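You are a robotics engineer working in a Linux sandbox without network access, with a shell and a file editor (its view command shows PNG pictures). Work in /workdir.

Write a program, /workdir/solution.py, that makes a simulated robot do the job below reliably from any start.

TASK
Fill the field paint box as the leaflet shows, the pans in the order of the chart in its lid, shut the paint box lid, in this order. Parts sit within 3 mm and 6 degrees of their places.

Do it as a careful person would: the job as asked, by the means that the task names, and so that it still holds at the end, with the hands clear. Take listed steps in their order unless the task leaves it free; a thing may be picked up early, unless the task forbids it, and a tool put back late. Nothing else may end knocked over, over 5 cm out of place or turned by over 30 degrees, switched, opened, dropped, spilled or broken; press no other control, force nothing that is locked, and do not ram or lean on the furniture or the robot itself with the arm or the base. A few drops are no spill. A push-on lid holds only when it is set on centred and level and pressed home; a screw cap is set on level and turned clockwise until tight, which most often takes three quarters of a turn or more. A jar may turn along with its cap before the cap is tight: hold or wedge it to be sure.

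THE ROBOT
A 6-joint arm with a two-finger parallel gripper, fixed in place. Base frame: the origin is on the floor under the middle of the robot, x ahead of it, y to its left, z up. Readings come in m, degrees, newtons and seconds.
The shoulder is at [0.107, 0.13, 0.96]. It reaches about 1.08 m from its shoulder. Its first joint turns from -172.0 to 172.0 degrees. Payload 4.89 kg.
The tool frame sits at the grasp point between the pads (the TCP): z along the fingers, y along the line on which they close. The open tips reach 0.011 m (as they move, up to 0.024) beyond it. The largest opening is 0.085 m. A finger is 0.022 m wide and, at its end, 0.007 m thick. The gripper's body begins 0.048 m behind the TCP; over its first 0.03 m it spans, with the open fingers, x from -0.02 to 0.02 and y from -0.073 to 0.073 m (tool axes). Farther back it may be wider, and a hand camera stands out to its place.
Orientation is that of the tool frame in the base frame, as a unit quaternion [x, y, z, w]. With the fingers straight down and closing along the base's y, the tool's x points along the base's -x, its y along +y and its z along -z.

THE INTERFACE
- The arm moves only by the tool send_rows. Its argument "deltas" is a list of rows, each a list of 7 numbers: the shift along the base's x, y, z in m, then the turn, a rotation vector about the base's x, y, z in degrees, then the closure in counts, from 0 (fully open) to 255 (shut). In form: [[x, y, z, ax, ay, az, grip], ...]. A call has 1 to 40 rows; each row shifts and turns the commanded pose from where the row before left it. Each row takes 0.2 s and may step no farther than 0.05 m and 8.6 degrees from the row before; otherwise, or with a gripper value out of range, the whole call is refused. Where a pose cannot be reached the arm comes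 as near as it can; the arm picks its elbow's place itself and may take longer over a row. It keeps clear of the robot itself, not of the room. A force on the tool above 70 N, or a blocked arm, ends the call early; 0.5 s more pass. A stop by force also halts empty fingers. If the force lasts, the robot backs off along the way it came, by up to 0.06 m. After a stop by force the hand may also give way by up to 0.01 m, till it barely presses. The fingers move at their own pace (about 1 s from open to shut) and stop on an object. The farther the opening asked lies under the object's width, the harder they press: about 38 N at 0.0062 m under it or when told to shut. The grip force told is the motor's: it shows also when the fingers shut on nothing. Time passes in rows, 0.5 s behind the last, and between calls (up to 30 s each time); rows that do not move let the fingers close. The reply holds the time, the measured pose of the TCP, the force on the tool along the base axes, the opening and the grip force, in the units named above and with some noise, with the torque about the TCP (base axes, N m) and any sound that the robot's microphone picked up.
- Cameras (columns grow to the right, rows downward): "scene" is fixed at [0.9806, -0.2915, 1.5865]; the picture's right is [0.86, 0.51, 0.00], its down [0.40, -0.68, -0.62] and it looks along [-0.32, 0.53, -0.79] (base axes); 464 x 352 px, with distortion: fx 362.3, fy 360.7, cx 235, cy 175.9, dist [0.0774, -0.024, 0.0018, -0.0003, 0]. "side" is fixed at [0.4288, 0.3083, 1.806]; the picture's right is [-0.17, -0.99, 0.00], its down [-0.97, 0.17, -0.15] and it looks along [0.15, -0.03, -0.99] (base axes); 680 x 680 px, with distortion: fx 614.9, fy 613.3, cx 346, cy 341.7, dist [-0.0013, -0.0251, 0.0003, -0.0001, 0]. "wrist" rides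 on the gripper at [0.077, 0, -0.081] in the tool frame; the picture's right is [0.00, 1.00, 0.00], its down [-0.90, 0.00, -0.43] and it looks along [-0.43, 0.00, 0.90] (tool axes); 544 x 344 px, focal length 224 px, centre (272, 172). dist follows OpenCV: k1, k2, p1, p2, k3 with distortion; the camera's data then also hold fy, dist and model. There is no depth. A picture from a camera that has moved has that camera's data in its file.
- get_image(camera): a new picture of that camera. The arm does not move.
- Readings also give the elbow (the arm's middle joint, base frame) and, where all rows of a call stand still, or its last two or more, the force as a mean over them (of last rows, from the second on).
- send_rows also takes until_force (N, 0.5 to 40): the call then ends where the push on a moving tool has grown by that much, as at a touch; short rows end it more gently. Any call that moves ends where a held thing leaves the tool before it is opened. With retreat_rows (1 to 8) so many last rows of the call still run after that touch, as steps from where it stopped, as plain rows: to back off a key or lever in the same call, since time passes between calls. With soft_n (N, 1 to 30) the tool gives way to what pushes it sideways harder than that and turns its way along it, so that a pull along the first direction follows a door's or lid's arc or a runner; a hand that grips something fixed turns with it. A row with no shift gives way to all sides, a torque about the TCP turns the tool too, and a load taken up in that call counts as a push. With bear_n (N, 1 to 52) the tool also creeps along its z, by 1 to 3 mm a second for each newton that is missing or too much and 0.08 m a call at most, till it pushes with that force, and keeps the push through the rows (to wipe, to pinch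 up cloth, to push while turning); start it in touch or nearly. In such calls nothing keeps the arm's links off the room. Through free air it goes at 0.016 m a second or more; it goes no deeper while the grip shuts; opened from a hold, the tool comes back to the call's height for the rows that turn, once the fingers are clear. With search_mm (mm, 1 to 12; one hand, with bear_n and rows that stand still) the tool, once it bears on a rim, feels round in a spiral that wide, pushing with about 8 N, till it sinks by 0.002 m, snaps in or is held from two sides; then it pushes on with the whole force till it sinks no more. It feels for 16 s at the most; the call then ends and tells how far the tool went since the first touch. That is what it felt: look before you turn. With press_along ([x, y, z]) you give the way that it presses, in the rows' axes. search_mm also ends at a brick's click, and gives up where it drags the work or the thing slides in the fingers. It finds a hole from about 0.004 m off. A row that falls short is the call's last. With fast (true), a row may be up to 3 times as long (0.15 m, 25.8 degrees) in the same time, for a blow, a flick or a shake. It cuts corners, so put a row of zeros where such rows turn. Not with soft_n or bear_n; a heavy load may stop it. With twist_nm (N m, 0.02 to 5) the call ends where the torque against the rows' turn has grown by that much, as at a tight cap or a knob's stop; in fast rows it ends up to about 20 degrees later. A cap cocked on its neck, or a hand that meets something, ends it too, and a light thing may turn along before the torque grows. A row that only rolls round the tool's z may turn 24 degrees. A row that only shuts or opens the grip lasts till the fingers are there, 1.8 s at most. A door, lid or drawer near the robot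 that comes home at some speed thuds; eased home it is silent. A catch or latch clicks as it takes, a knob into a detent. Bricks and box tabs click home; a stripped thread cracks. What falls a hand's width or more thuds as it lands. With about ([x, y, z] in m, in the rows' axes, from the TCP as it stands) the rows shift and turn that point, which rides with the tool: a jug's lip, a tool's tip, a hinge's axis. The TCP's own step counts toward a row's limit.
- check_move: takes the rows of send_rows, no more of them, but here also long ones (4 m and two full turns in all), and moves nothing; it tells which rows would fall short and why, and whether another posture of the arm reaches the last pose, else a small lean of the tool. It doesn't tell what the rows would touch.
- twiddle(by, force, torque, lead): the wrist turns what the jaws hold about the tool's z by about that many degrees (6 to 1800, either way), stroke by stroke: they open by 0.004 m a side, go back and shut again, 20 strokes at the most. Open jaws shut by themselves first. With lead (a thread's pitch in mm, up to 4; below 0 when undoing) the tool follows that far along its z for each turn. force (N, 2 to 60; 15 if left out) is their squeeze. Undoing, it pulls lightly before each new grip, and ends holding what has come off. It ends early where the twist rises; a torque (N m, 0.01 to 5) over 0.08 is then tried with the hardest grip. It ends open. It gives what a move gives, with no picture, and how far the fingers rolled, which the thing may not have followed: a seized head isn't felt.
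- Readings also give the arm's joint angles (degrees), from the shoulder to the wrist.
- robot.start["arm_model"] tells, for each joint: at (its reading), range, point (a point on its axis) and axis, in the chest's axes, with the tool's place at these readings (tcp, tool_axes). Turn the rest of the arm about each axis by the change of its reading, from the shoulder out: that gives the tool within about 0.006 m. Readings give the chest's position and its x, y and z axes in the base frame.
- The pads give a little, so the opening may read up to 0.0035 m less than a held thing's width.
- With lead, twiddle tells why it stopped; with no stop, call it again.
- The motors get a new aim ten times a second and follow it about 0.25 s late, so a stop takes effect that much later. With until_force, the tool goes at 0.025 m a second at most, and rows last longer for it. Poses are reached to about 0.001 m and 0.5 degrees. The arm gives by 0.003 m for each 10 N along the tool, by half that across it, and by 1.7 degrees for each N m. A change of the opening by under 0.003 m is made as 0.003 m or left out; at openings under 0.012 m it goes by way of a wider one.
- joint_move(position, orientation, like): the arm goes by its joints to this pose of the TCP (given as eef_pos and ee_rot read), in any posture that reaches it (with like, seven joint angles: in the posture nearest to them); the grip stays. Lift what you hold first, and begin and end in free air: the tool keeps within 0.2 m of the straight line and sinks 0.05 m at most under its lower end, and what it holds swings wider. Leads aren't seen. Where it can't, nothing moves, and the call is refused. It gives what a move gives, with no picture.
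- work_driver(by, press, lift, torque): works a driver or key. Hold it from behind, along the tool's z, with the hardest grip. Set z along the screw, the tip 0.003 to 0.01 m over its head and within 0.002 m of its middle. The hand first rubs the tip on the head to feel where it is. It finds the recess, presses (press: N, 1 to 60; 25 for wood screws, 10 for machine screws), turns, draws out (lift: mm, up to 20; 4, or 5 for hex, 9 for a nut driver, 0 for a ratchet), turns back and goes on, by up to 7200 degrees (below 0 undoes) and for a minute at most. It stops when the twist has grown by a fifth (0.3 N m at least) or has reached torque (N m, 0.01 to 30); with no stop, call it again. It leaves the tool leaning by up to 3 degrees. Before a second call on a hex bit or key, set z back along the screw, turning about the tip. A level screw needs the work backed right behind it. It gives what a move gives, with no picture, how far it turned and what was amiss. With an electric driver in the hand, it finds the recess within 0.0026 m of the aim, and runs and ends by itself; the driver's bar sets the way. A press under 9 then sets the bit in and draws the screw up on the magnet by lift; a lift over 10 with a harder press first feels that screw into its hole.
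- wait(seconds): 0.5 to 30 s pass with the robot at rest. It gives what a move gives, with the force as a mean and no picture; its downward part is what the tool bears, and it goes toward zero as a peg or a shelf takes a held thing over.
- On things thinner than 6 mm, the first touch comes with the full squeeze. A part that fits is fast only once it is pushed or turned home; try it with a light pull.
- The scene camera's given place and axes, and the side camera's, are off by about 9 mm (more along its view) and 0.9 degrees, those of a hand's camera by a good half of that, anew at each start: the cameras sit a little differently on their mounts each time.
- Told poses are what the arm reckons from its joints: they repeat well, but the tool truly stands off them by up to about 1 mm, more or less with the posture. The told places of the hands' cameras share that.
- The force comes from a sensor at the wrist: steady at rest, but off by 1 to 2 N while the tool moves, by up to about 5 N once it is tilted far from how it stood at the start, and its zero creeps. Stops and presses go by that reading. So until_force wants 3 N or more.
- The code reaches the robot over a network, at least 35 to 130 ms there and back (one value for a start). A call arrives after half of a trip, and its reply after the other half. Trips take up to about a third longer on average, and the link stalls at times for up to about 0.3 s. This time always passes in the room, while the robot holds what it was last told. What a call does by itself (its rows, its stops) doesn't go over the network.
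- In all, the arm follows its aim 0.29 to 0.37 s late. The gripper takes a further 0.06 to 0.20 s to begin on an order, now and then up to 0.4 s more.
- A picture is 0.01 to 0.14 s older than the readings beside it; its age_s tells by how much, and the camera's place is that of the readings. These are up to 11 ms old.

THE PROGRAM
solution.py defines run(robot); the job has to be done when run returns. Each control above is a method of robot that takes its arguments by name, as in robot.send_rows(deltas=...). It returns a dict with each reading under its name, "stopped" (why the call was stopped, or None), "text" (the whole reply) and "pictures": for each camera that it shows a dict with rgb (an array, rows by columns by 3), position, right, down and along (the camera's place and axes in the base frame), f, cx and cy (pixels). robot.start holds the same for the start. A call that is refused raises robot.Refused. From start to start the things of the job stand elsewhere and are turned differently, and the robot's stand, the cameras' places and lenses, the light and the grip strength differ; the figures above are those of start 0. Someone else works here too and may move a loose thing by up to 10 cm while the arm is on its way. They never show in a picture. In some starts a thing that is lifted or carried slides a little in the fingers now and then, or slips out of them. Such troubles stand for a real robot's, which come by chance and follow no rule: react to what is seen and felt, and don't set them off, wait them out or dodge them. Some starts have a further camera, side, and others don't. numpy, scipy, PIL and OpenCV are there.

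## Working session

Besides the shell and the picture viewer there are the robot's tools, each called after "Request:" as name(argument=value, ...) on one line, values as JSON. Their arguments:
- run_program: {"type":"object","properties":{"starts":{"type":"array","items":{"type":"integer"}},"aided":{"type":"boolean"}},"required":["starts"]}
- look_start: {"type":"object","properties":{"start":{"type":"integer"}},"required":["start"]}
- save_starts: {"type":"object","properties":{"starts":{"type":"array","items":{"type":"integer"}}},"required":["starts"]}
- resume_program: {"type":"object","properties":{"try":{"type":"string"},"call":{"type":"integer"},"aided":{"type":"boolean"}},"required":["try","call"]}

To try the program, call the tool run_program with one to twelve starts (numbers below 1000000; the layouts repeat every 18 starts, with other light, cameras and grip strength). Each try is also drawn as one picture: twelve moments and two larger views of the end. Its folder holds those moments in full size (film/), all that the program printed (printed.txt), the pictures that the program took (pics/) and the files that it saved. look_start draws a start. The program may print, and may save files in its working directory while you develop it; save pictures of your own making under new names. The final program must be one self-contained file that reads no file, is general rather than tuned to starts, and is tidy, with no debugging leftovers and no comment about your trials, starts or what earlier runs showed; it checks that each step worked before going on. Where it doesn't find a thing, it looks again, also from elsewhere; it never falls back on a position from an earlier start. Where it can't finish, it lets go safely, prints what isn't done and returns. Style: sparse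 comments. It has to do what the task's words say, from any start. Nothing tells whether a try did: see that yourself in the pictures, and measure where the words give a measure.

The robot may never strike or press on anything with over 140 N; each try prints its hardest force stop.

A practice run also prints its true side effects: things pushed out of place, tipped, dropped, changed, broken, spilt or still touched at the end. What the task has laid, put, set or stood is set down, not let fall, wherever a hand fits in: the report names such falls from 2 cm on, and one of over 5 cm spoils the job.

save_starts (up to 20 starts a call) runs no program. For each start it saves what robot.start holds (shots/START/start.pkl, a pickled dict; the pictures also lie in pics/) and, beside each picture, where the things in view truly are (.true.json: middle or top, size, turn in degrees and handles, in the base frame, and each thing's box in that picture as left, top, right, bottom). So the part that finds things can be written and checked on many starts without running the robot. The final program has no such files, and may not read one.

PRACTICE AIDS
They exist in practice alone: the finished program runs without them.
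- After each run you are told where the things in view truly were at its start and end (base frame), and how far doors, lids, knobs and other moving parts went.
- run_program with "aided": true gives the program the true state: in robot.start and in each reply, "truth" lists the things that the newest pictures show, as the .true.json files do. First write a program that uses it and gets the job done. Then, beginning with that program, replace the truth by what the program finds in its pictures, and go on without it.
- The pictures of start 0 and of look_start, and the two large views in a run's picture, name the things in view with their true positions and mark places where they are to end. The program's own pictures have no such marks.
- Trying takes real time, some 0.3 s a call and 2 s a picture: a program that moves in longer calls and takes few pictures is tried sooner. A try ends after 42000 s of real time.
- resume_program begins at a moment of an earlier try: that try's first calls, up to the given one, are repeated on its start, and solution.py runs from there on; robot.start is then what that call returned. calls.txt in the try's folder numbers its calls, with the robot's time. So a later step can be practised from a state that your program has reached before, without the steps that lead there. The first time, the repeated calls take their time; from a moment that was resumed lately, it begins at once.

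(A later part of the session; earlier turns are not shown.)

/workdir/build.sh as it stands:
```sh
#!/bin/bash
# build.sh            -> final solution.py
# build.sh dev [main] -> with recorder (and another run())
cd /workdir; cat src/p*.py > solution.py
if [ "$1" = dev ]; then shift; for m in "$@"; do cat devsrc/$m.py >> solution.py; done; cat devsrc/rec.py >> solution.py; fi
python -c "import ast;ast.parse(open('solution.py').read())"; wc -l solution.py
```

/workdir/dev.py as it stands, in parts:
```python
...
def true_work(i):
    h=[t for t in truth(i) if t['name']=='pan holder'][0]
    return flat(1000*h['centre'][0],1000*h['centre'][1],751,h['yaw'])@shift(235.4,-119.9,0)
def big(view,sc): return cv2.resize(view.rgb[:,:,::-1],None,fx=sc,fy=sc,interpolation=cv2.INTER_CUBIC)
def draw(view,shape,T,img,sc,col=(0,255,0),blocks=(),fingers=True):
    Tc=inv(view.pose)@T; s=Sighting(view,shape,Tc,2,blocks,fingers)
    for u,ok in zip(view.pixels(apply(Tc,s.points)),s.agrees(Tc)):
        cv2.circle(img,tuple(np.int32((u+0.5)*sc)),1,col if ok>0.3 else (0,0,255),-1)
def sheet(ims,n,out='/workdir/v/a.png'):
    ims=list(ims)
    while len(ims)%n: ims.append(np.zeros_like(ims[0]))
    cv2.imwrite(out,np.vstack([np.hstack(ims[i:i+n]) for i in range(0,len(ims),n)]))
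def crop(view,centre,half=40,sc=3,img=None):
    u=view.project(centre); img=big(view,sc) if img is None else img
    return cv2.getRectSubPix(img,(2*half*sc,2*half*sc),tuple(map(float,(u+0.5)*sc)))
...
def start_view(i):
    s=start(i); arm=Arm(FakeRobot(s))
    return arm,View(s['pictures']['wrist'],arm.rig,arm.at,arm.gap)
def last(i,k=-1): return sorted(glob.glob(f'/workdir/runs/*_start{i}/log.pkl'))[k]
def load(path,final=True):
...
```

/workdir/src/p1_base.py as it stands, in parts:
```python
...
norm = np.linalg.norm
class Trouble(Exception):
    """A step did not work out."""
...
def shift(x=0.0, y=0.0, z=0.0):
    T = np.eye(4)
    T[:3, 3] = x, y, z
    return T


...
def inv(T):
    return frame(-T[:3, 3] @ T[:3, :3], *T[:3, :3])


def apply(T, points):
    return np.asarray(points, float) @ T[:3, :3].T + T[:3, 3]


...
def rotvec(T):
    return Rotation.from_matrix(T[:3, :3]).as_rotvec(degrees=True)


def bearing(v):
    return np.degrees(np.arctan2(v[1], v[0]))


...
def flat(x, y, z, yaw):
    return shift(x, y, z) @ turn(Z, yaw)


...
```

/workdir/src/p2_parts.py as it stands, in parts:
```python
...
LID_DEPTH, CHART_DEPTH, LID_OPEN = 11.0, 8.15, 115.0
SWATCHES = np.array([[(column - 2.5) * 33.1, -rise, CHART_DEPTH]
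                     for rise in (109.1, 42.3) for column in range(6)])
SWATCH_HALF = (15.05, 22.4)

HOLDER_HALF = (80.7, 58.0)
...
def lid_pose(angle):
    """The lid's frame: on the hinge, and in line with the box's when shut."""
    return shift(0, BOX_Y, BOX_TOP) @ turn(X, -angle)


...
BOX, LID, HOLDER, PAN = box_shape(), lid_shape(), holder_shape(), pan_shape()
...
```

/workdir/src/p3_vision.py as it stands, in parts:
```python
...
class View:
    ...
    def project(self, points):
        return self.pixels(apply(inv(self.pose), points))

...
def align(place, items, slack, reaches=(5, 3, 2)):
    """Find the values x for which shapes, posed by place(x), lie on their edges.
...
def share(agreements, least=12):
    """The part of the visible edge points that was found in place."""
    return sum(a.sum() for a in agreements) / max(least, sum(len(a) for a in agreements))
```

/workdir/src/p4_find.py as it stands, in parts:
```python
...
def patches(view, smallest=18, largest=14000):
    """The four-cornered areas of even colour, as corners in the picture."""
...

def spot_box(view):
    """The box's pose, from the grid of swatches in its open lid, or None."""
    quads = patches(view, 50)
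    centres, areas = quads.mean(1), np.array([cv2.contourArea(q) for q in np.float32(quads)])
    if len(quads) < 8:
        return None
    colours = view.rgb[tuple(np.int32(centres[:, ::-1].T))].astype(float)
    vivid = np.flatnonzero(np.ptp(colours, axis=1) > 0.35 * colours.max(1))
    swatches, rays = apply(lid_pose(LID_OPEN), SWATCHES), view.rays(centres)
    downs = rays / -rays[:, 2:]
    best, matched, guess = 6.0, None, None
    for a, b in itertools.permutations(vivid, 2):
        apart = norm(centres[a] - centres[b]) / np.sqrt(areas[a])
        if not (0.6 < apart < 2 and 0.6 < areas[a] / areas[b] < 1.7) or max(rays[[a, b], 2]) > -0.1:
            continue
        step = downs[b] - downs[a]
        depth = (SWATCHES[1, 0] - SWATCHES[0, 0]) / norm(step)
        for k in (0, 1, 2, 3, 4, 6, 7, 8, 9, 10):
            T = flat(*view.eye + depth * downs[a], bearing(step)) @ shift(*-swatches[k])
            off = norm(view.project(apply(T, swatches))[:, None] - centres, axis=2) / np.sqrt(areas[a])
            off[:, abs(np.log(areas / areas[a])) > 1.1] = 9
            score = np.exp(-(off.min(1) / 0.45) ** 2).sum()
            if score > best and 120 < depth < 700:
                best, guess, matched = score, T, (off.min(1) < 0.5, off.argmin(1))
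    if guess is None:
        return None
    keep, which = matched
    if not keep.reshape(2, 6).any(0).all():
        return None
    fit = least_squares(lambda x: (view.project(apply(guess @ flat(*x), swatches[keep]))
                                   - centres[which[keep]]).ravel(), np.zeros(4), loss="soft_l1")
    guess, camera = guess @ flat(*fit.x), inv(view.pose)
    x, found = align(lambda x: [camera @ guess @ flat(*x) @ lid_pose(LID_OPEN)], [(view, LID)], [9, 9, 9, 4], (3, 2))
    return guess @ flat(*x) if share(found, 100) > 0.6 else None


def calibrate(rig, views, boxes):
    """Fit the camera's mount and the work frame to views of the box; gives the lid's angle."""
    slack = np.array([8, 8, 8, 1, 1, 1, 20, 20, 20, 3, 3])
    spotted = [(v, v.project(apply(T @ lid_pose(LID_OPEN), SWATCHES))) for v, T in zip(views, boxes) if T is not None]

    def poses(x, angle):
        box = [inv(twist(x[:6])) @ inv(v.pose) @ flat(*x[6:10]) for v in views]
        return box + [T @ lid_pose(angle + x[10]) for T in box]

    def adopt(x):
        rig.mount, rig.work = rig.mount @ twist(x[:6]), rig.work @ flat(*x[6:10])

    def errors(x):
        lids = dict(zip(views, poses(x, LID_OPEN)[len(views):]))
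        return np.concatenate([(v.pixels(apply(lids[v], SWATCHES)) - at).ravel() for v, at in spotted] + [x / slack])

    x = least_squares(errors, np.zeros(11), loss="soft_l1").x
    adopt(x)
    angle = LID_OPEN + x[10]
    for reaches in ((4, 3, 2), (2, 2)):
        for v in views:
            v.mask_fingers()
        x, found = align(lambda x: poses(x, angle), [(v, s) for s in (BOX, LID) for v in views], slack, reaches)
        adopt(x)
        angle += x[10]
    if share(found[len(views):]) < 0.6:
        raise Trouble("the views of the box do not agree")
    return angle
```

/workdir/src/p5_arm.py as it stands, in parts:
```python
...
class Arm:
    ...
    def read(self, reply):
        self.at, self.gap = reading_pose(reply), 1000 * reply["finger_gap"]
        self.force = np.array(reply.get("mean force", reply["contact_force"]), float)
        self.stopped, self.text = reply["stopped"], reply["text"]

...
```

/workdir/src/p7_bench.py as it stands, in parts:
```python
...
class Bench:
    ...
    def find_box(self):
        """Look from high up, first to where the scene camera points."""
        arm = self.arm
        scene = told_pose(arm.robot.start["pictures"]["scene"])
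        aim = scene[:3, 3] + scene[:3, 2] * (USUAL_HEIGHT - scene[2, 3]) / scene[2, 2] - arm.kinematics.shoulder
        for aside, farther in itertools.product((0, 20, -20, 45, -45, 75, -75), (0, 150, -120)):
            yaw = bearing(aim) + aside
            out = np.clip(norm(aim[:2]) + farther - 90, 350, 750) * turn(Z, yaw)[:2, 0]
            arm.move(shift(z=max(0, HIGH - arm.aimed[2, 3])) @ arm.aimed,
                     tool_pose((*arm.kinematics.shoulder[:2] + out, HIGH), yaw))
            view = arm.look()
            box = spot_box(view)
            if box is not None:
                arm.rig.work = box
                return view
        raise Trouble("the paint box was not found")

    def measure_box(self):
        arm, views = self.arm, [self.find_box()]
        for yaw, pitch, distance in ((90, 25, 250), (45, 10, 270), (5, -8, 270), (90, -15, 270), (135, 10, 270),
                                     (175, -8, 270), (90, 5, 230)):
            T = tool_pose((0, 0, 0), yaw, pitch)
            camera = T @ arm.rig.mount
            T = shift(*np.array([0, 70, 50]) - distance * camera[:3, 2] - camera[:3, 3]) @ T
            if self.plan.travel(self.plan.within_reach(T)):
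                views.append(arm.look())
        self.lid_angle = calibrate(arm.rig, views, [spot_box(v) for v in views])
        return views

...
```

View /workdir/v/a.png

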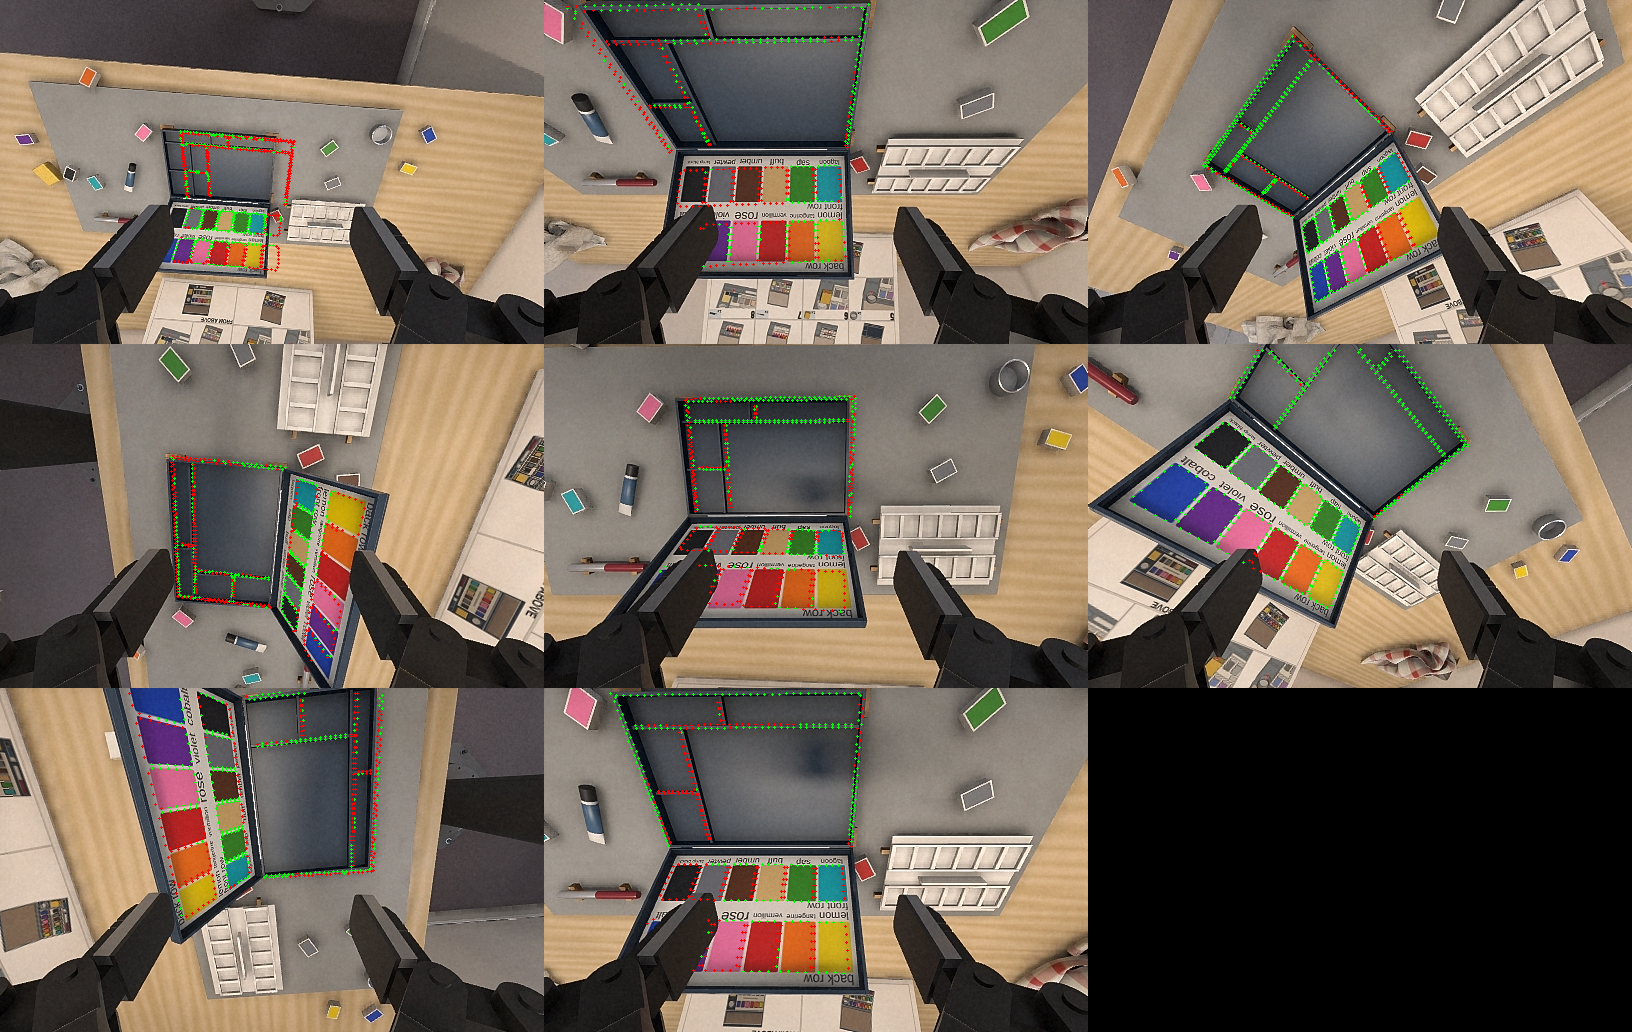

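```bash
cd /workdir && python - <<'EOF'
s=open('src/p4_find.py').read()
a=s.index("def spot_box"); b=s.index("def calibrate")
s=s[:a]+'''def spot_box(view):
    """The box's pose, from the grid of swatches in its open lid, or None."""
    quads = patches(view, 50)
    if len(quads) < 8:
        return None
    centres, sizes = quads.mean(1), np.sqrt([cv2.contourArea(q) for q in np.float32(quads)])
    colours = view.rgb[tuple(np.int32(centres[:, ::-1].T))].astype(float)
    vivid = np.flatnonzero(np.ptp(colours, axis=1) > 0.4 * colours.max(1))
    swatches, rays, camera = apply(lid_pose(LID_OPEN), SWATCHES), view.rays(centres), inv(view.pose)
    downs = rays / -rays[:, 2:]

    def match(T, size):
        off = norm(view.project(apply(T, swatches))[:, None] - centres, axis=2) / size
        off[:, abs(np.log(sizes / size)) > 0.55] = 9
        return off.min(1), off.argmin(1)

    guesses = []
    for a, b in itertools.permutations(vivid, 2):
        apart = norm(centres[a] - centres[b]) / sizes[a]
        if 0.6 < apart < 2 and 0.75 < sizes[a] / sizes[b] < 1.3 and max(rays[[a, b], 2]) < -0.1:
            step = downs[b] - downs[a]
            depth = (SWATCHES[1, 0] - SWATCHES[0, 0]) / norm(step)
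            for k in (0, 1, 2, 3, 4, 6, 7, 8, 9, 10) if 120 < depth < 700 else ():
                T = flat(*view.eye + depth * downs[a], bearing(step)) @ shift(*-swatches[k])
                guesses.append((np.exp(-(match(T, sizes[a])[0] / 0.45) ** 2).sum(), T, sizes[a]))
    best, box = 0.75, None
    for _, T, size in sorted(guesses, key=lambda g: -g[0])[:12]:
        for _ in range(2):
            off, which = match(T, size)
            near, goal = swatches[off < 0.5], centres[which[off < 0.5]]
            if len(near) > 3:
                T = T @ flat(*least_squares(lambda x: (view.project(apply(T @ flat(*x), near)) - goal).ravel(),
                                            np.zeros(4), loss="soft_l1", max_nfev=12).x)
        x, found = align(lambda x: [camera @ T @ flat(*x) @ lid_pose(LID_OPEN)], [(view, LID)], [9, 9, 9, 4], (3, 2))
        if share(found, 0.9 * len(LID.points)) > best:
            best, box = share(found, 0.9 * len(LID.points)), T @ flat(*x)
    return box


'''+s[b:]
s=s.replace('''def calibrate(rig, views, boxes):
    """Fit the camera's mount and the work frame to views of the box; gives the lid's angle."""
    slack = np.array([8, 8, 8, 1, 1, 1, 20, 20, 20, 3, 3])
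    spotted = [(v, v.project(apply(T @ lid_pose(LID_OPEN), SWATCHES))) for v, T in zip(views, boxes) if T is not None]
''','''def calibrate(rig, views):
    """Fit the camera's mount and the work frame to views of the box; gives the lid's angle."""
    slack = np.array([8, 8, 8, 1, 1, 1, 20, 20, 20, 3, 3])
    boxes = [(v, T) for v, T in zip(views, map(spot_box, views)) if T is not None]
    if len(boxes) < 3:
        raise Trouble("the chart was not seen from enough sides")
    middle = np.median([T[:3, 3] for _, T in boxes], axis=0)
    spotted = [(v, v.project(apply(T @ lid_pose(LID_OPEN), SWATCHES))) for v, T in boxes
               if norm(T[:3, 3] - middle) < 26]
''')
open('src/p4_find.py','w').write(s)
s=open('src/p7_bench.py').read()
s=s.replace("calibrate(arm.rig, views, [spot_box(v) for v in views])","calibrate(arm.rig, views)")
open('src/p7_bench.py','w').write(s)
EOF
python - <<'EOF'
from dev import *
for i in (2,0):
  L,arm,V=load(last(i),False); arm.rig.work=L['views'][1]['work']; V=V[:8]; t=time.time()
  B=[spot_box(v) for v in V]; print(time.time()-t)
  for T in B: print(None if T is None else (T[:3,3],rotvec(T)[2].round(1)))
  a=calibrate(arm.rig,V)
  print(a,(inv(true_work(i))@arm.rig.work)[:3,3],rotvec(arm.rig.work),(inv(arm.nominal)@arm.rig.mount)[:3,3],rotvec(inv(arm.nominal)@arm.rig.mount))
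for i in range(18):
    arm,v=start_view(i); T=spot_box(v)
    print(i,None if T is None else ((inv(true_work(i))@T)[:3,3]),end='; ')
L,arm,V=load(last(0))
sheet([big(v,1) for v in V[8:15]+V[15:20]],3)
EOF
```

```text
5.748971462249756
(array([33.7 ,  0.75, -0.89]), np.float64(0.2))
(array([65.31, -0.29, -6.02]), np.float64(-0.2))
(array([57.91,  1.69, -3.1 ]), np.float64(0.2))
(array([54.55,  7.19,  0.44]), np.float64(0.3))
(array([66.38,  2.89,  1.14]), np.float64(0.2))
(array([72.99,  5.51, -2.58]), np.float64(0.2))
(array([72.77, 13.74,  1.02]), np.float64(0.4))
(array([66.29,  1.09, -2.14]), np.float64(0.1))
114.94913342700332 [-0.48  0.56 -0.11] [  0.     0.   -44.97] [4.48 6.53 9.81] [-0.04 -0.26 -0.47]
2.991988182067871
(array([-0.,  0., -0.]), np.float64(-0.0))
(array([ 0.61, -6.84,  3.13]), np.float64(0.6))
(array([ 2.83, -1.08,  2.65]), np.float64(0.2))
(array([ 9.33, -0.42,  1.2 ]), np.float64(0.1))
(array([-0.63, -3.14,  0.94]), np.float64(0.1))
(array([ -0.24, -10.86,   2.49]), np.float64(0.2))
(array([  1.55, -14.  ,   1.63]), np.float64(0.0))
(array([-0.17, -4.73,  2.48]), np.float64(0.2))
114.93243693804486 [-0.34  0.11  0.35] [  0.     0.   -45.21] [-5.18 -5.95  3.43] [-0.2  -0.34  0.88]
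0 [-5.94  7.15  3.26]; 1 None; 2 [-6.1  -7.72  7.69]; 3 None; 4 [-31.45   2.54  -4.55]; 5 None; 6 None; 7 [-26.87   7.41  -3.28]; 8 [ 3.89  8.75 -9.91]; 9 [2.59 2.08 1.54]; 10 [ 9.96  6.37 -4.02]; 11 [ 0.56 -2.43  5.25]; 12 None; 13 [ -2.38   2.4  -12.68]; 14 [6.91 2.47 0.23]; 15 [10.48  2.71 -3.63]; 16 None; 17 None; 
```

View /workdir/v/a.png

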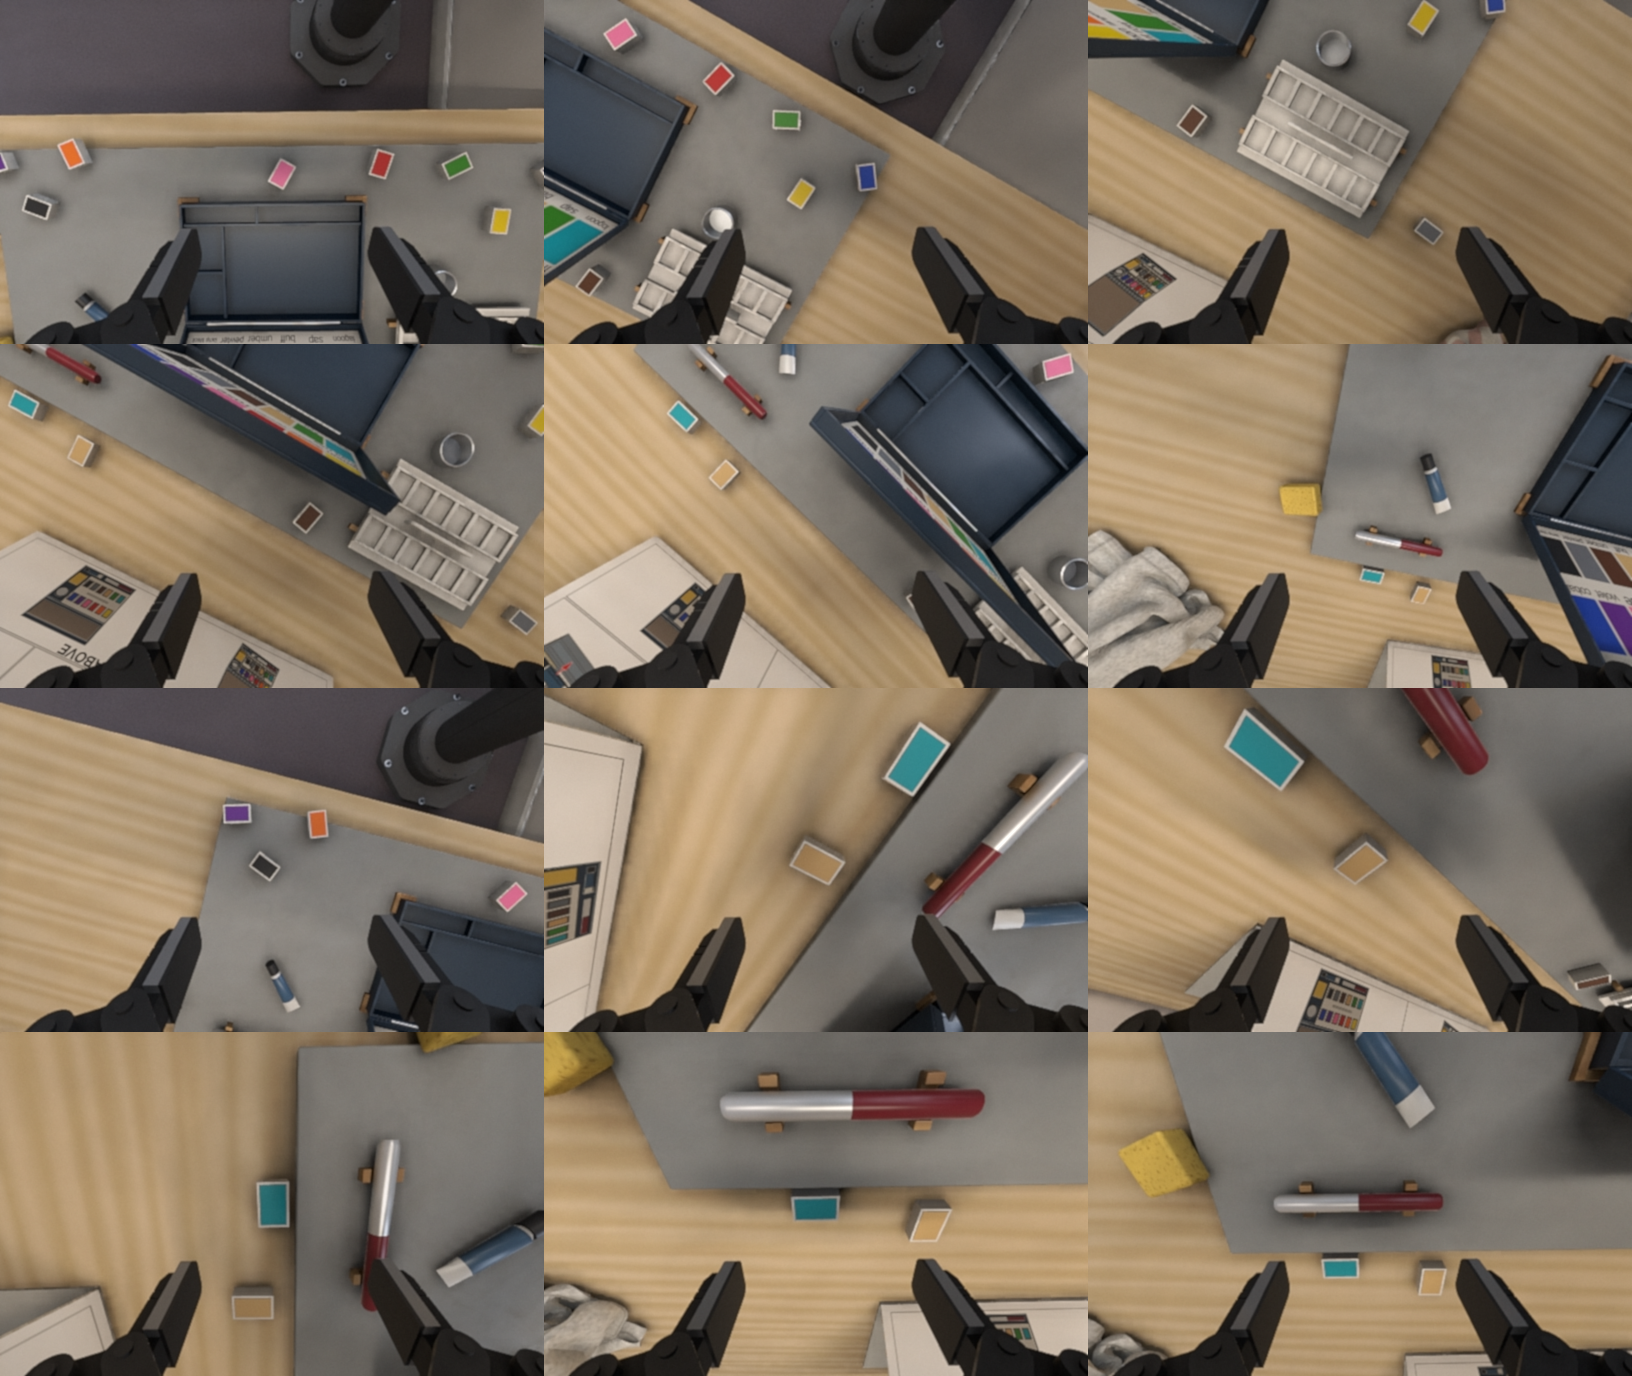

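```bash
cd /workdir && python - <<'EOF'
s=open('src/p4_find.py').read()
a=s.index("    best, box = 0.75, None"); b=s.index("def calibrate")
s=s[:a]+'''    best, box, tried = 0.75, None, []
    for _, T, size in sorted(guesses, key=lambda g: -g[0])[:8]:
        for _ in range(2):
            off, which = match(T, size)
            near, goal = swatches[off < 0.5], centres[which[off < 0.5]]
            if len(near) > 3:
                T = T @ flat(*least_squares(lambda x: (view.project(apply(T @ flat(*x), near)) - goal).ravel(),
                                            np.zeros(4), loss="soft_l1", max_nfev=12).x)
        for guess in (T @ shift(k * SWATCH_PITCH) for k in range(-2, 3)):
            if all(norm(guess[:3, 3] - p) > 4 for p in tried):
                tried.append(guess[:3, 3])
                x, found = align(lambda x: [camera @ guess @ flat(*x) @ lid_pose(LID_OPEN)], [(view, LID)],
                                 [9, 9, 9, 4], (3, 2))
                if share(found, 0.9 * len(LID.points)) > best:
                    best, box = share(found, 0.9 * len(LID.points)), guess @ flat(*x)
    return box


'''+s[b:]
s=s.replace("(SWATCHES[1, 0] - SWATCHES[0, 0])","SWATCH_PITCH")
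open('src/p4_find.py','w').write(s)
s=open('src/p2_parts.py').read()
s=s.replace("""SWATCHES = np.array([[(column - 2.5) * 33.1,""","""SWATCH_HALF, SWATCH_PITCH = (15.05, 22.4), 33.1
SWATCHES = np.array([[(column - 2.5) * SWATCH_PITCH,""").replace("SWATCH_HALF = (15.05, 22.4)\n","")
open('src/p2_parts.py','w').write(s)
EOF
python - <<'EOF'
from dev import *
L,arm,V=load(last(2),False); arm.rig.work=L['views'][1]['work']; print(spot_box(V[0])[:3,3])
for i in range(18):
    arm,v=start_view(i); T=spot_box(v)
    print(i,None if T is None else ((inv(true_work(i))@T)[:3,3]),end='; ')
EOF
./build.sh dev collect
```

```text
[33.69  0.73 -0.86]
0 [-5.88  6.93  3.44]; 1 None; 2 [-6.1  -7.72  7.69]; 3 None; 4 [-31.46   2.55  -4.55]; 5 None; 6 None; 7 [-26.82   7.47  -3.35]; 8 [ 3.87  8.8  -9.97]; 9 [2.59 2.08 1.54]; 10 [ 9.96  6.37 -4.02]; 11 [ 0.57 -2.43  5.24]; 12 None; 13 [ -2.38   2.4  -12.68]; 14 [6.83 2.36 0.35]; 15 [10.48  2.71 -3.63]; 16 None; 17 None; 961 solution.py
```

Request:
run_program(starts=[1,2,5,8,10,11,13], aided=true)

```text
start 1: the program ran to its end; ended at 169 s after 95 calls; force stops 0; side effects: none; picture: runs/008_start1/film.png
truly, at the start (base frame, m): pan holder middle [0.648, 0.549, 0.768], turned -45.0 degrees; paint pan middle [0.473, 0.554, 0.746], turned 85.0 degrees; paint pan middle [0.785, 0.089, 0.757], turned -147.0 degrees; paint pan middle [0.863, 0.213, 0.757], turned -160.0 degrees; paint pan middle [0.886, 0.434, 0.754], turned -27.0 degrees; paint pan middle [0.91, -0.074, 0.746], turned -116.0 degrees; paint pan middle [0.385, 0.503, 0.746], turned 23.0 degrees; paint pan middle [1.026, 0.281, 0.757], turned 60.0 degrees; paint pan middle [0.605, 0.455, 0.757], turned 5.0 degrees; paint pan middle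 [0.942, 0.417, 0.746], turned -75.0 degrees; paint pan middle [0.655, 0.226, 0.757], turned 1.0 degrees; paint pan middle [0.511, 0.593, 0.75], turned 144.0 degrees; paint pan middle [0.897, 0.01, 0.757], turned 53.0 degrees; travel brush middle [1.002, 0.238, 0.762], turned -45.0 degrees; gouache tube middle [0.905, 0.179, 0.757], turned -121.0 degrees; small sponge middle [0.94, 0.119, 0.759], turned 38.0 degrees
truly, at the end (base frame, m): pan holder middle [0.648, 0.549, 0.768], turned -45.0 degrees; paint pan middle [0.473, 0.554, 0.746], turned 85.0 degrees; paint pan middle [0.785, 0.089, 0.757], turned -147.0 degrees; paint pan middle [0.863, 0.213, 0.757], turned -160.0 degrees; paint pan middle [0.886, 0.434, 0.754], turned -27.0 degrees; paint pan middle [0.91, -0.074, 0.746], turned -116.0 degrees; paint pan middle [0.385, 0.503, 0.746], turned 23.0 degrees; paint pan middle [1.026, 0.281, 0.757], turned 60.0 degrees; paint pan middle [0.605, 0.455, 0.757], turned 5.0 degrees; paint pan middle [0.942, 0.417, 0.746], turned -75.0 degrees; paint pan middle [0.655, 0.226, 0.757], turned 1.0 degrees; paint pan middle [0.511, 0.593, 0.75], turned 144.0 degrees; paint pan middle [0.897, 0.01, 0.757], turned 53.0 degrees; travel brush middle [1.002, 0.238, 0.762], turned -45.0 degrees; gouache tube middle [0.905, 0.179, 0.757], turned -121.0 degrees; small sponge middle [0.94, 0.119, 0.759], turned 38.0 degrees
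work [728.7  298.58 750.69] -45.05 lid 115.16 mount [0.77 0.9  7.81] [-0.13  0.15  0.32]
poor second view paint pan [ 15.28 207.     3.31] 0.007764467692658881
poor second view paint pan [ 66.87 234.62  -4.69] 1.494054169551941
cpu 23 calls 95 views 47

start 2: the program ran to its end; ended at 166 s after 98 calls; force stops 0; side effects: none; picture: runs/008_start2/film.png
truly, at the start (base frame, m): pan holder middle [0.436, 0.62, 0.768], turned -45.0 degrees; paint pan middle [0.226, 0.626, 0.746], turned -150.0 degrees; paint pan middle [0.569, 0.102, 0.752], turned 112.0 degrees; paint pan middle [0.506, 0.534, 0.757], turned 164.0 degrees; paint pan middle [0.573, 0.223, 0.757], turned -87.0 degrees; paint pan middle [0.771, 0.075, 0.746], turned 55.0 degrees; paint pan middle [0.164, 0.585, 0.746], turned 176.0 degrees; paint pan middle [0.742, 0.221, 0.757], turned 157.0 degrees; paint pan middle [0.325, 0.477, 0.757], turned -90.0 degrees; paint pan middle [0.741, 0.482, 0.746], turned -138.0 degrees; paint pan middle [0.363, 0.546, 0.757], turned 74.0 degrees; paint pan middle [0.763, 0.175, 0.757], turned 105.0 degrees; travel brush middle [0.79, 0.309, 0.762], turned -45.0 degrees; gouache tube middle [0.681, 0.262, 0.757], turned -156.0 degrees; small sponge middle [0.812, 0.141, 0.748], turned -15.0 degrees; water cup middle [0.235, 0.517, 0.76], turned -109.0 degrees
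truly, at the end (base frame, m): pan holder middle [0.436, 0.62, 0.768], turned -45.0 degrees; paint pan middle [0.226, 0.626, 0.746], turned -150.0 degrees; paint pan middle [0.569, 0.102, 0.752], turned 112.0 degrees; paint pan middle [0.506, 0.534, 0.757], turned 164.0 degrees; paint pan middle [0.573, 0.223, 0.757], turned -87.0 degrees; paint pan middle [0.771, 0.075, 0.746], turned 55.0 degrees; paint pan middle [0.164, 0.585, 0.746], turned 176.0 degrees; paint pan middle [0.742, 0.221, 0.757], turned 157.0 degrees; paint pan middle [0.325, 0.477, 0.757], turned -90.0 degrees; paint pan middle [0.741, 0.482, 0.746], turned -138.0 degrees; paint pan middle [0.563, 0.552, 0.757], turned -36.0 degrees; paint pan middle [0.363, 0.546, 0.757], turned 74.0 degrees; paint pan middle [0.763, 0.175, 0.757], turned 105.0 degrees; travel brush middle [0.79, 0.309, 0.762], turned -45.0 degrees; gouache tube middle [0.681, 0.262, 0.757], turned -156.0 degrees; small sponge middle [0.812, 0.141, 0.748], turned -15.0 degrees
work [517.74 369.43 751.03] -44.95 lid 114.99 mount [4.46 6.55 9.73] [-0.04 -0.26 -0.49]
cpu 26 calls 98 views 49

start 5: the program ran to its end; ended at 167 s after 94 calls; force stops 0; side effects: none; picture: runs/008_start5/film.png
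truly, at the start (base frame, m): pan holder middle [0.472, 0.655, 0.768], turned -45.0 degrees; paint pan middle [0.343, 0.655, 0.757], turned -143.0 degrees; paint pan middle [0.673, 0.25, 0.757], turned -105.0 degrees; paint pan middle [0.382, 0.433, 0.757], turned -72.0 degrees; paint pan middle [0.48, 0.309, 0.757], turned -135.0 degrees; paint pan middle [0.945, 0.235, 0.746], turned -43.0 degrees; paint pan middle [0.221, 0.572, 0.752], turned 64.0 degrees; paint pan middle [0.81, 0.299, 0.757], turned -145.0 degrees; paint pan middle [0.36, 0.493, 0.757], turned 78.0 degrees; paint pan middle [0.688, 0.494, 0.757], turned 46.0 degrees; paint pan middle [0.61, 0.629, 0.757], turned -173.0 degrees; paint pan middle [0.274, 0.601, 0.757], turned -125.0 degrees; paint pan middle [0.843, 0.112, 0.746], turned -38.0 degrees; travel brush middle [0.825, 0.344, 0.762], turned -45.0 degrees; gouache tube middle [0.732, 0.289, 0.757], turned -26.0 degrees; small sponge middle [0.92, 0.335, 0.757], turned 102.0 degrees
truly, at the end (base frame, m): pan holder middle [0.472, 0.655, 0.768], turned -45.0 degrees; paint pan middle [0.343, 0.655, 0.757], turned -143.0 degrees; paint pan middle [0.673, 0.25, 0.757], turned -105.0 degrees; paint pan middle [0.382, 0.433, 0.757], turned -72.0 degrees; paint pan middle [0.48, 0.309, 0.757], turned -135.0 degrees; paint pan middle [0.945, 0.235, 0.746], turned -43.0 degrees; paint pan middle [0.221, 0.572, 0.752], turned 64.0 degrees; paint pan middle [0.81, 0.299, 0.757], turned -145.0 degrees; paint pan middle [0.36, 0.493, 0.757], turned 78.0 degrees; paint pan middle [0.688, 0.494, 0.757], turned 46.0 degrees; paint pan middle [0.61, 0.629, 0.757], turned -173.0 degrees; paint pan middle [0.274, 0.601, 0.757], turned -125.0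 degrees; paint pan middle [0.843, 0.112, 0.746], turned -38.0 degrees; travel brush middle [0.825, 0.344, 0.762], turned -45.0 degrees; gouache tube middle [0.732, 0.289, 0.757], turned -26.0 degrees; small sponge middle [0.92, 0.335, 0.757], turned 102.0 degrees
work [552.14 404.07 751.06] -44.74 lid 115.27 mount [-3.29 -1.66  2.64] [-0.53  0.06 -0.28]
cpu 23 calls 94 views 47

start 8: the program ran to its end; ended at 162 s after 94 calls; force stops 0; side effects: none; picture: runs/008_start8/film.png
truly, at the start (base frame, m): pan holder middle [0.507, 0.691, 0.768], turned -45.0 degrees; paint pan middle [0.362, 0.645, 0.757], turned -109.0 degrees; paint pan middle [0.718, 0.221, 0.757], turned -4.0 degrees; paint pan middle [0.733, 0.591, 0.753], turned 135.0 degrees; paint pan middle [0.54, 0.334, 0.757], turned -42.0 degrees; paint pan middle [0.932, 0.4, 0.75], turned 51.0 degrees; paint pan middle [0.333, 0.579, 0.757], turned 131.0 degrees; paint pan middle [0.774, 0.286, 0.757], turned -1.0 degrees; paint pan middle [0.217, 0.657, 0.746], turned 18.0 degrees; paint pan middle [0.692, 0.313, 0.757], turned -133.0 degrees; paint pan middle [0.437, 0.529, 0.757], turned -165.0 degrees; paint pan middle [0.29, 0.675, 0.746], turned 130.0 degrees; paint pan middle [0.916, 0.271, 0.753], turned 65.0 degrees; travel brush middle [0.861, 0.38, 0.762], turned -45.0 degrees; gouache tube middle [0.765, 0.356, 0.757], turned -45.0 degrees; small sponge middle [0.825, 0.189, 0.758], turned 76.0 degrees
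truly, at the end (base frame, m): pan holder middle [0.507, 0.691, 0.768], turned -45.0 degrees; paint pan middle [0.362, 0.645, 0.757], turned -109.0 degrees; paint pan middle [0.718, 0.221, 0.757], turned -4.0 degrees; paint pan middle [0.733, 0.591, 0.753], turned 135.0 degrees; paint pan middle [0.54, 0.334, 0.757], turned -42.0 degrees; paint pan middle [0.932, 0.4, 0.75], turned 51.0 degrees; paint pan middle [0.333, 0.579, 0.757], turned 131.0 degrees; paint pan middle [0.774, 0.286, 0.757], turned -1.0 degrees; paint pan middle [0.217, 0.657, 0.746], turned 18.0 degrees; paint pan middle [0.692, 0.313, 0.757], turned -133.0 degrees; paint pan middle [0.437, 0.529, 0.757], turned -165.0 degrees; paint pan middle [0.237, 0.755, 0.746], turned 132.0 degrees; paint pan middle [0.916, 0.271, 0.753], turned 65.0 degrees; travel brush middle [0.861, 0.38, 0.762], turned -45.0 degrees; gouache tube middle [0.765, 0.356, 0.757], turned -45.0 degrees; small sponge middle [0.825, 0.189, 0.758], turned 76.0 degrees
work [588.57 440.15 750.61] -45.14 lid 114.96 mount [ -1.08  -1.54 -11.26] [ 0.15 -0.14 -0.08]
poor second view paint pan [ -5.04 208.78   2.39] 6.344426670625206
cpu 22 calls 94 views 47

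start 10: the program ran to its end; ended at 180 s after 98 calls; force stops 0; side effects: none; picture: runs/008_start10/film.png
truly, at the start (base frame, m): pan holder middle [0.472, 0.655, 0.768], turned -45.0 degrees; paint pan middle [0.342, 0.588, 0.757], turned 116.0 degrees; paint pan middle [0.728, 0.217, 0.757], turned -99.0 degrees; paint pan middle [0.406, 0.474, 0.757], turned -125.0 degrees; paint pan middle [0.675, 0.541, 0.757], turned -131.0 degrees; paint pan middle [0.796, 0.043, 0.746], turned -64.0 degrees; paint pan middle [0.245, 0.591, 0.753], turned -112.0 degrees; paint pan middle [0.78, 0.319, 0.757], turned -118.0 degrees; paint pan middle [0.29, 0.528, 0.757], turned -159.0 degrees; paint pan middle [0.453, 0.349, 0.757], turned 19.0 degrees; paint pan middle [0.362, 0.632, 0.757], turned -53.0 degrees; paint pan middle [0.842, 0.205, 0.755], turned -159.0 degrees; travel brush middle [0.825, 0.344, 0.762], turned -45.0 degrees; gouache tube middle [0.611, 0.186, 0.757], turned -130.0 degrees; small sponge middle [0.871, 0.262, 0.759], turned 53.0 degrees; water cup middle [0.431, 0.565, 0.76], turned -45.0 degrees
truly, at the end (base frame, m): pan holder middle [0.472, 0.655, 0.768], turned -45.0 degrees; paint pan middle [0.342, 0.588, 0.757], turned 116.0 degrees; paint pan middle [0.728, 0.217, 0.757], turned -99.0 degrees; paint pan middle [0.406, 0.474, 0.757], turned -125.0 degrees; paint pan middle [0.675, 0.541, 0.757], turned -131.0 degrees; paint pan middle [0.796, 0.043, 0.746], turned -64.0 degrees; paint pan middle [0.245, 0.591, 0.753], turned -112.0 degrees; paint pan middle [0.78, 0.319, 0.757], turned -118.0 degrees; paint pan middle [0.29, 0.528, 0.757], turned -159.0 degrees; paint pan middle [0.702,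 0.491, 0.757], turned -98.0 degrees; paint pan middle [0.453, 0.349, 0.757], turned 19.0 degrees; paint pan middle [0.39, 0.6, 0.757], turned -57.0 degrees; paint pan middle [0.842, 0.205, 0.755], turned -159.0 degrees; travel brush middle [0.825, 0.344, 0.762], turned -45.0 degrees; gouache tube middle [0.611, 0.186, 0.757], turned -130.0 degrees; small sponge middle [0.871, 0.262, 0.759], turned 53.0 degrees
work [553.01 405.42 752.16] -45.1 lid 114.94 mount [ 4.15 -5.81 -1.17] [-0.17  0.1  -0.29]
cpu 23 calls 98 views 49

start 11: the program ran to its end; ended at 164 s after 94 calls; force stops 0; side effects: none; picture: runs/008_start11/film.png
truly, at the start (base frame, m): pan holder middle [0.747, 0.48, 0.768], turned -90.0 degrees; paint pan middle [0.718, 0.607, 0.75], turned -106.0 degrees; paint pan middle [0.499, -0.012, 0.757], turned -62.0 degrees; paint pan middle [0.742, 0.121, 0.757], turned 18.0 degrees; paint pan middle [0.514, 0.11, 0.757], turned -136.0 degrees; paint pan middle [0.559, -0.108, 0.752], turned -168.0 degrees; paint pan middle [0.617, 0.63, 0.746], turned -2.0 degrees; paint pan middle [0.618, 0.024, 0.757], turned 5.0 degrees; paint pan middle [0.512, 0.476, 0.757], turned -172.0 degrees; paint pan middle [0.798, 0.27, 0.757], turned 10.0 degrees; paint pan middle [0.515, 0.355, 0.757], turned 50.0 degrees; paint pan middle [0.609, 0.572, 0.757], turned 138.0 degrees; paint pan middle [0.847, -0.046, 0.75], turned 176.0 degrees; travel brush middle [0.777, 0.01, 0.762], turned -90.0 degrees; gouache tube middle [0.653, 0.015, 0.757], turned -90.0 degrees; small sponge middle [0.73, -0.073, 0.759], turned 88.0 degrees
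truly, at the end (base frame, m): pan holder middle [0.747, 0.48, 0.768], turned -90.0 degrees; paint pan middle [0.718, 0.607, 0.75], turned -106.0 degrees; paint pan middle [0.499, -0.012, 0.757], turned -62.0 degrees; paint pan middle [0.742, 0.121, 0.757], turned 18.0 degrees; paint pan middle [0.514, 0.11, 0.757], turned -136.0 degrees; paint pan middle [0.559, -0.108, 0.752], turned -168.0 degrees; paint pan middle [0.617, 0.63, 0.746], turned -2.0 degrees; paint pan middle [0.618, 0.024, 0.757], turned 5.0 degrees; paint pan middle [0.512, 0.476, 0.757], turned -172.0 degrees; paint pan middle [0.798, 0.27, 0.757], turned 10.0 degrees; paint pan middle [0.515, 0.355, 0.757], turned 50.0 degrees; paint pan middle [0.609, 0.572, 0.757], turned 138.0 degrees; paint pan middle [0.847, -0.046, 0.75], turned 176.0 degrees; travel brush middle [0.777, 0.01, 0.762], turned -90.0 degrees; gouache tube middle [0.653, 0.015, 0.757], turned -90.0 degrees; small sponge middle [0.73, -0.073, 0.759], turned 88.0 degrees
work [628.07 245.8  750.59] -90.21 lid 114.89 mount [1.14 2.12 5.51] [ 0.19  0.01 -0.18]
cpu 24 calls 94 views 47

start 13: the program ran to its end; ended at 164 s after 94 calls; force stops 0; side effects: none; picture: runs/008_start13/film.png
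truly, at the start (base frame, m): pan holder middle [0.542, 0.514, 0.768], turned -45.0 degrees; paint pan middle [0.42, 0.57, 0.75], turned -68.0 degrees; paint pan middle [0.771, 0.079, 0.757], turned -104.0 degrees; paint pan middle [0.479, 0.354, 0.757], turned 109.0 degrees; paint pan middle [0.582, 0.141, 0.757], turned -28.0 degrees; paint pan middle [0.817, -0.121, 0.746], turned -175.0 degrees; paint pan middle [0.255, 0.489, 0.746], turned -148.0 degrees; paint pan middle [0.902, 0.26, 0.757], turned 83.0 degrees; paint pan middle [0.392, 0.34, 0.757], turned 103.0 degrees; paint pan middle [0.845, 0.279, 0.757], turned 121.0 degrees; paint pan middle [0.43, 0.291, 0.757], turned 66.0 degrees; paint pan middle [0.302, 0.515, 0.746], turned 86.0 degrees; paint pan middle [0.779, 0.003, 0.757], turned -65.0 degrees; travel brush middle [0.896, 0.203, 0.762], turned -45.0 degrees; gouache tube middle [0.826, 0.149, 0.757], turned 84.0 degrees; small sponge middle [0.856, -0.042, 0.748], turned -9.0 degrees
truly, at the end (base frame, m): pan holder middle [0.542, 0.514, 0.768], turned -45.0 degrees; paint pan middle [0.42, 0.57, 0.75], turned -68.0 degrees; paint pan middle [0.771, 0.079, 0.757], turned -104.0 degrees; paint pan middle [0.479, 0.354, 0.757], turned 109.0 degrees; paint pan middle [0.582, 0.141, 0.757], turned -28.0 degrees; paint pan middle [0.817, -0.121, 0.746], turned -175.0 degrees; paint pan middle [0.255, 0.489, 0.746], turned -148.0 degrees; paint pan middle [0.902, 0.26, 0.757], turned 83.0 degrees; paint pan middle [0.392, 0.34, 0.757], turned 103.0 degrees; paint pan middle [0.845, 0.279, 0.757], turned 121.0 degrees; paint pan middle [0.43, 0.291, 0.757], turned 66.0 degrees; paint pan middle [0.302, 0.515, 0.746], turned 86.0 degrees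; paint pan middle [0.779, 0.003, 0.757], turned -65.0 degrees; travel brush middle [0.896, 0.203, 0.762], turned -45.0 degrees; gouache tube middle [0.826, 0.149, 0.757], turned 84.0 degrees; small sponge middle [0.856, -0.042, 0.748], turned -9.0 degrees
work [623.25 264.26 750.71] -45.02 lid 114.92 mount [ 1.4   4.38 -8.63] [-0.23 -0.05 -0.31]
cpu 22 calls 94 views 47
```

```bash
cd /workdir && python - <<'EOF'
from dev import *
L,arm,V=load(last(2),False); arm.rig.work=true_work(2); v=V[0]
T=spot_box(v); print(T[:3,3]); camera=inv(v.pose); ims=[]
for k in (-1,0,1):
    g=T@shift(k*33.1)
    x,f=align(lambda x: [camera @ g @ flat(*x) @ lid_pose(LID_OPEN)], [(v, LID)],[9, 9, 9, 4], (3, 2))
    print(k,x,share(f),len(f[0]),len(LID.points))
    im=big(v,4); draw(v,LID,g@flat(*x)@lid_pose(115),im,4); ims.append(im[750:1150,600:1200])
sheet(ims,3)
for i,p in ((2,(563,552,757)),(10,(702,491,757)),(8,(237,755,746)),(10,(390,600,757))): print(apply(inv(true_work(i)),p))
EOF
```

```text
[-30.63 -10.05   5.33]
-1 [-0.21  0.03  0.06 -0.09] 0.8130881 240 240
0 [ 0.   -0.05  0.05  0.  ] 0.9059783 216 240
1 [ 0.05  0.4  -0.43 -0.04] 0.99212223 180 240
[-97.51 161.62   6.  ]
[ 43.2  166.57   6.  ]
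[-471.57  -25.76   -5.  ]
[-254.49   23.03    6.  ]
```

View /workdir/v/a.png

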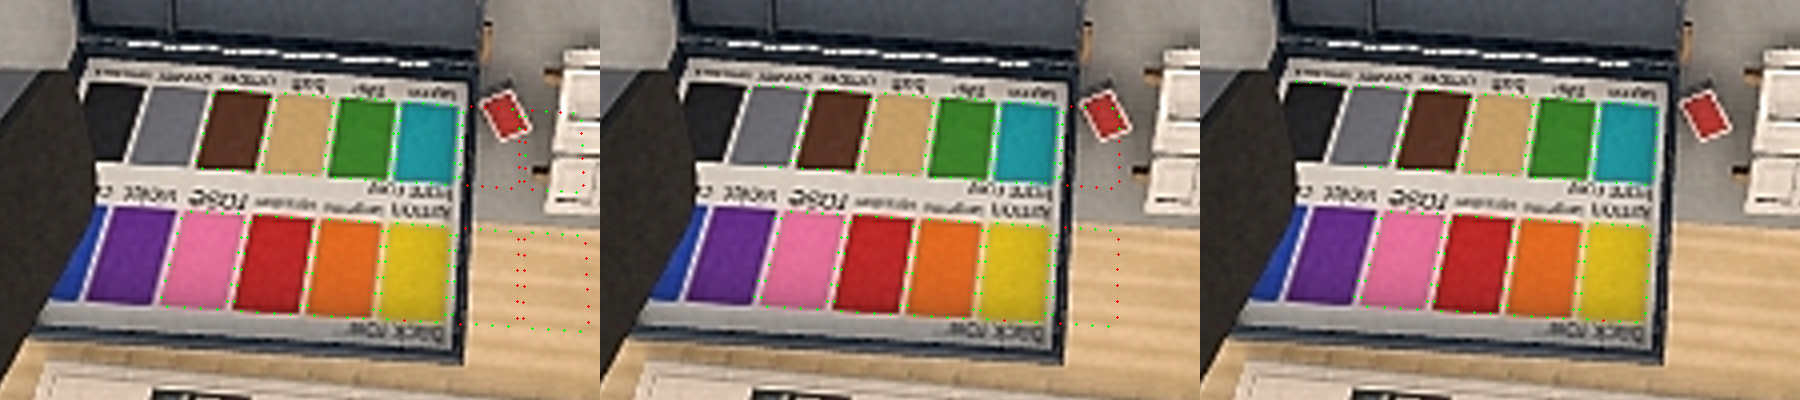

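```bash
cd /workdir && python - <<'EOF'
s=open('src/p4_find.py').read()
s=s.replace("best, box, tried = 0.75, None, []","best, box, tried = 0.45, None, []")
s=s.replace('''                if share(found, 0.9 * len(LID.points)) > best:
                    best, box = share(found, 0.9 * len(LID.points)), guess @ flat(*x)
''','''                merit = (5 * found[0] - 4).sum() / len(LID.points)
                if merit > best:
                    best, box = merit, guess @ flat(*x)
''')
open('src/p4_find.py','w').write(s)
s=open('src/p7_bench.py').read()
s=s.replace("np.clip(norm(aim[:2]) + farther - 90, 350, 750)","np.clip(norm(aim[:2]) + farther + 20, 350, 800)")
open('src/p7_bench.py','w').write(s)
EOF
python - <<'EOF'
from dev import *
for i in range(18):
    arm,v=start_view(i); T=spot_box(v)
    print(i,None if T is None else ((inv(true_work(i))@T)[0,3].round()),end='; ')
ims=[]
for i in (1,2,5,8,10,11,13):
    L,arm,V=load(last(i))
    for k,t in enumerate(L['things']):
        if t['name']=='paint pan' and t['tilt']>5:
            p=apply(inv(arm.rig.work),1000*np.array(t['centre']))
            for v in V:
                if v.tag==f'close{k}':
                    c=crop(v,p,40,2); cv2.putText(c,f"{i}:{k} {t['tilt']}",(2,12),0,.45,(0,0,255),1); ims.append(c)
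sheet(ims,10)
EOF
```

```text
0 -6.0; 1 None; 2 -6.0; 3 None; 4 2.0; 5 None; 6 None; 7 6.0; 8 4.0; 9 3.0; 10 None; 11 1.0; 12 None; 13 None; 14 7.0; 15 10.0; 16 None; 17 None; 
```

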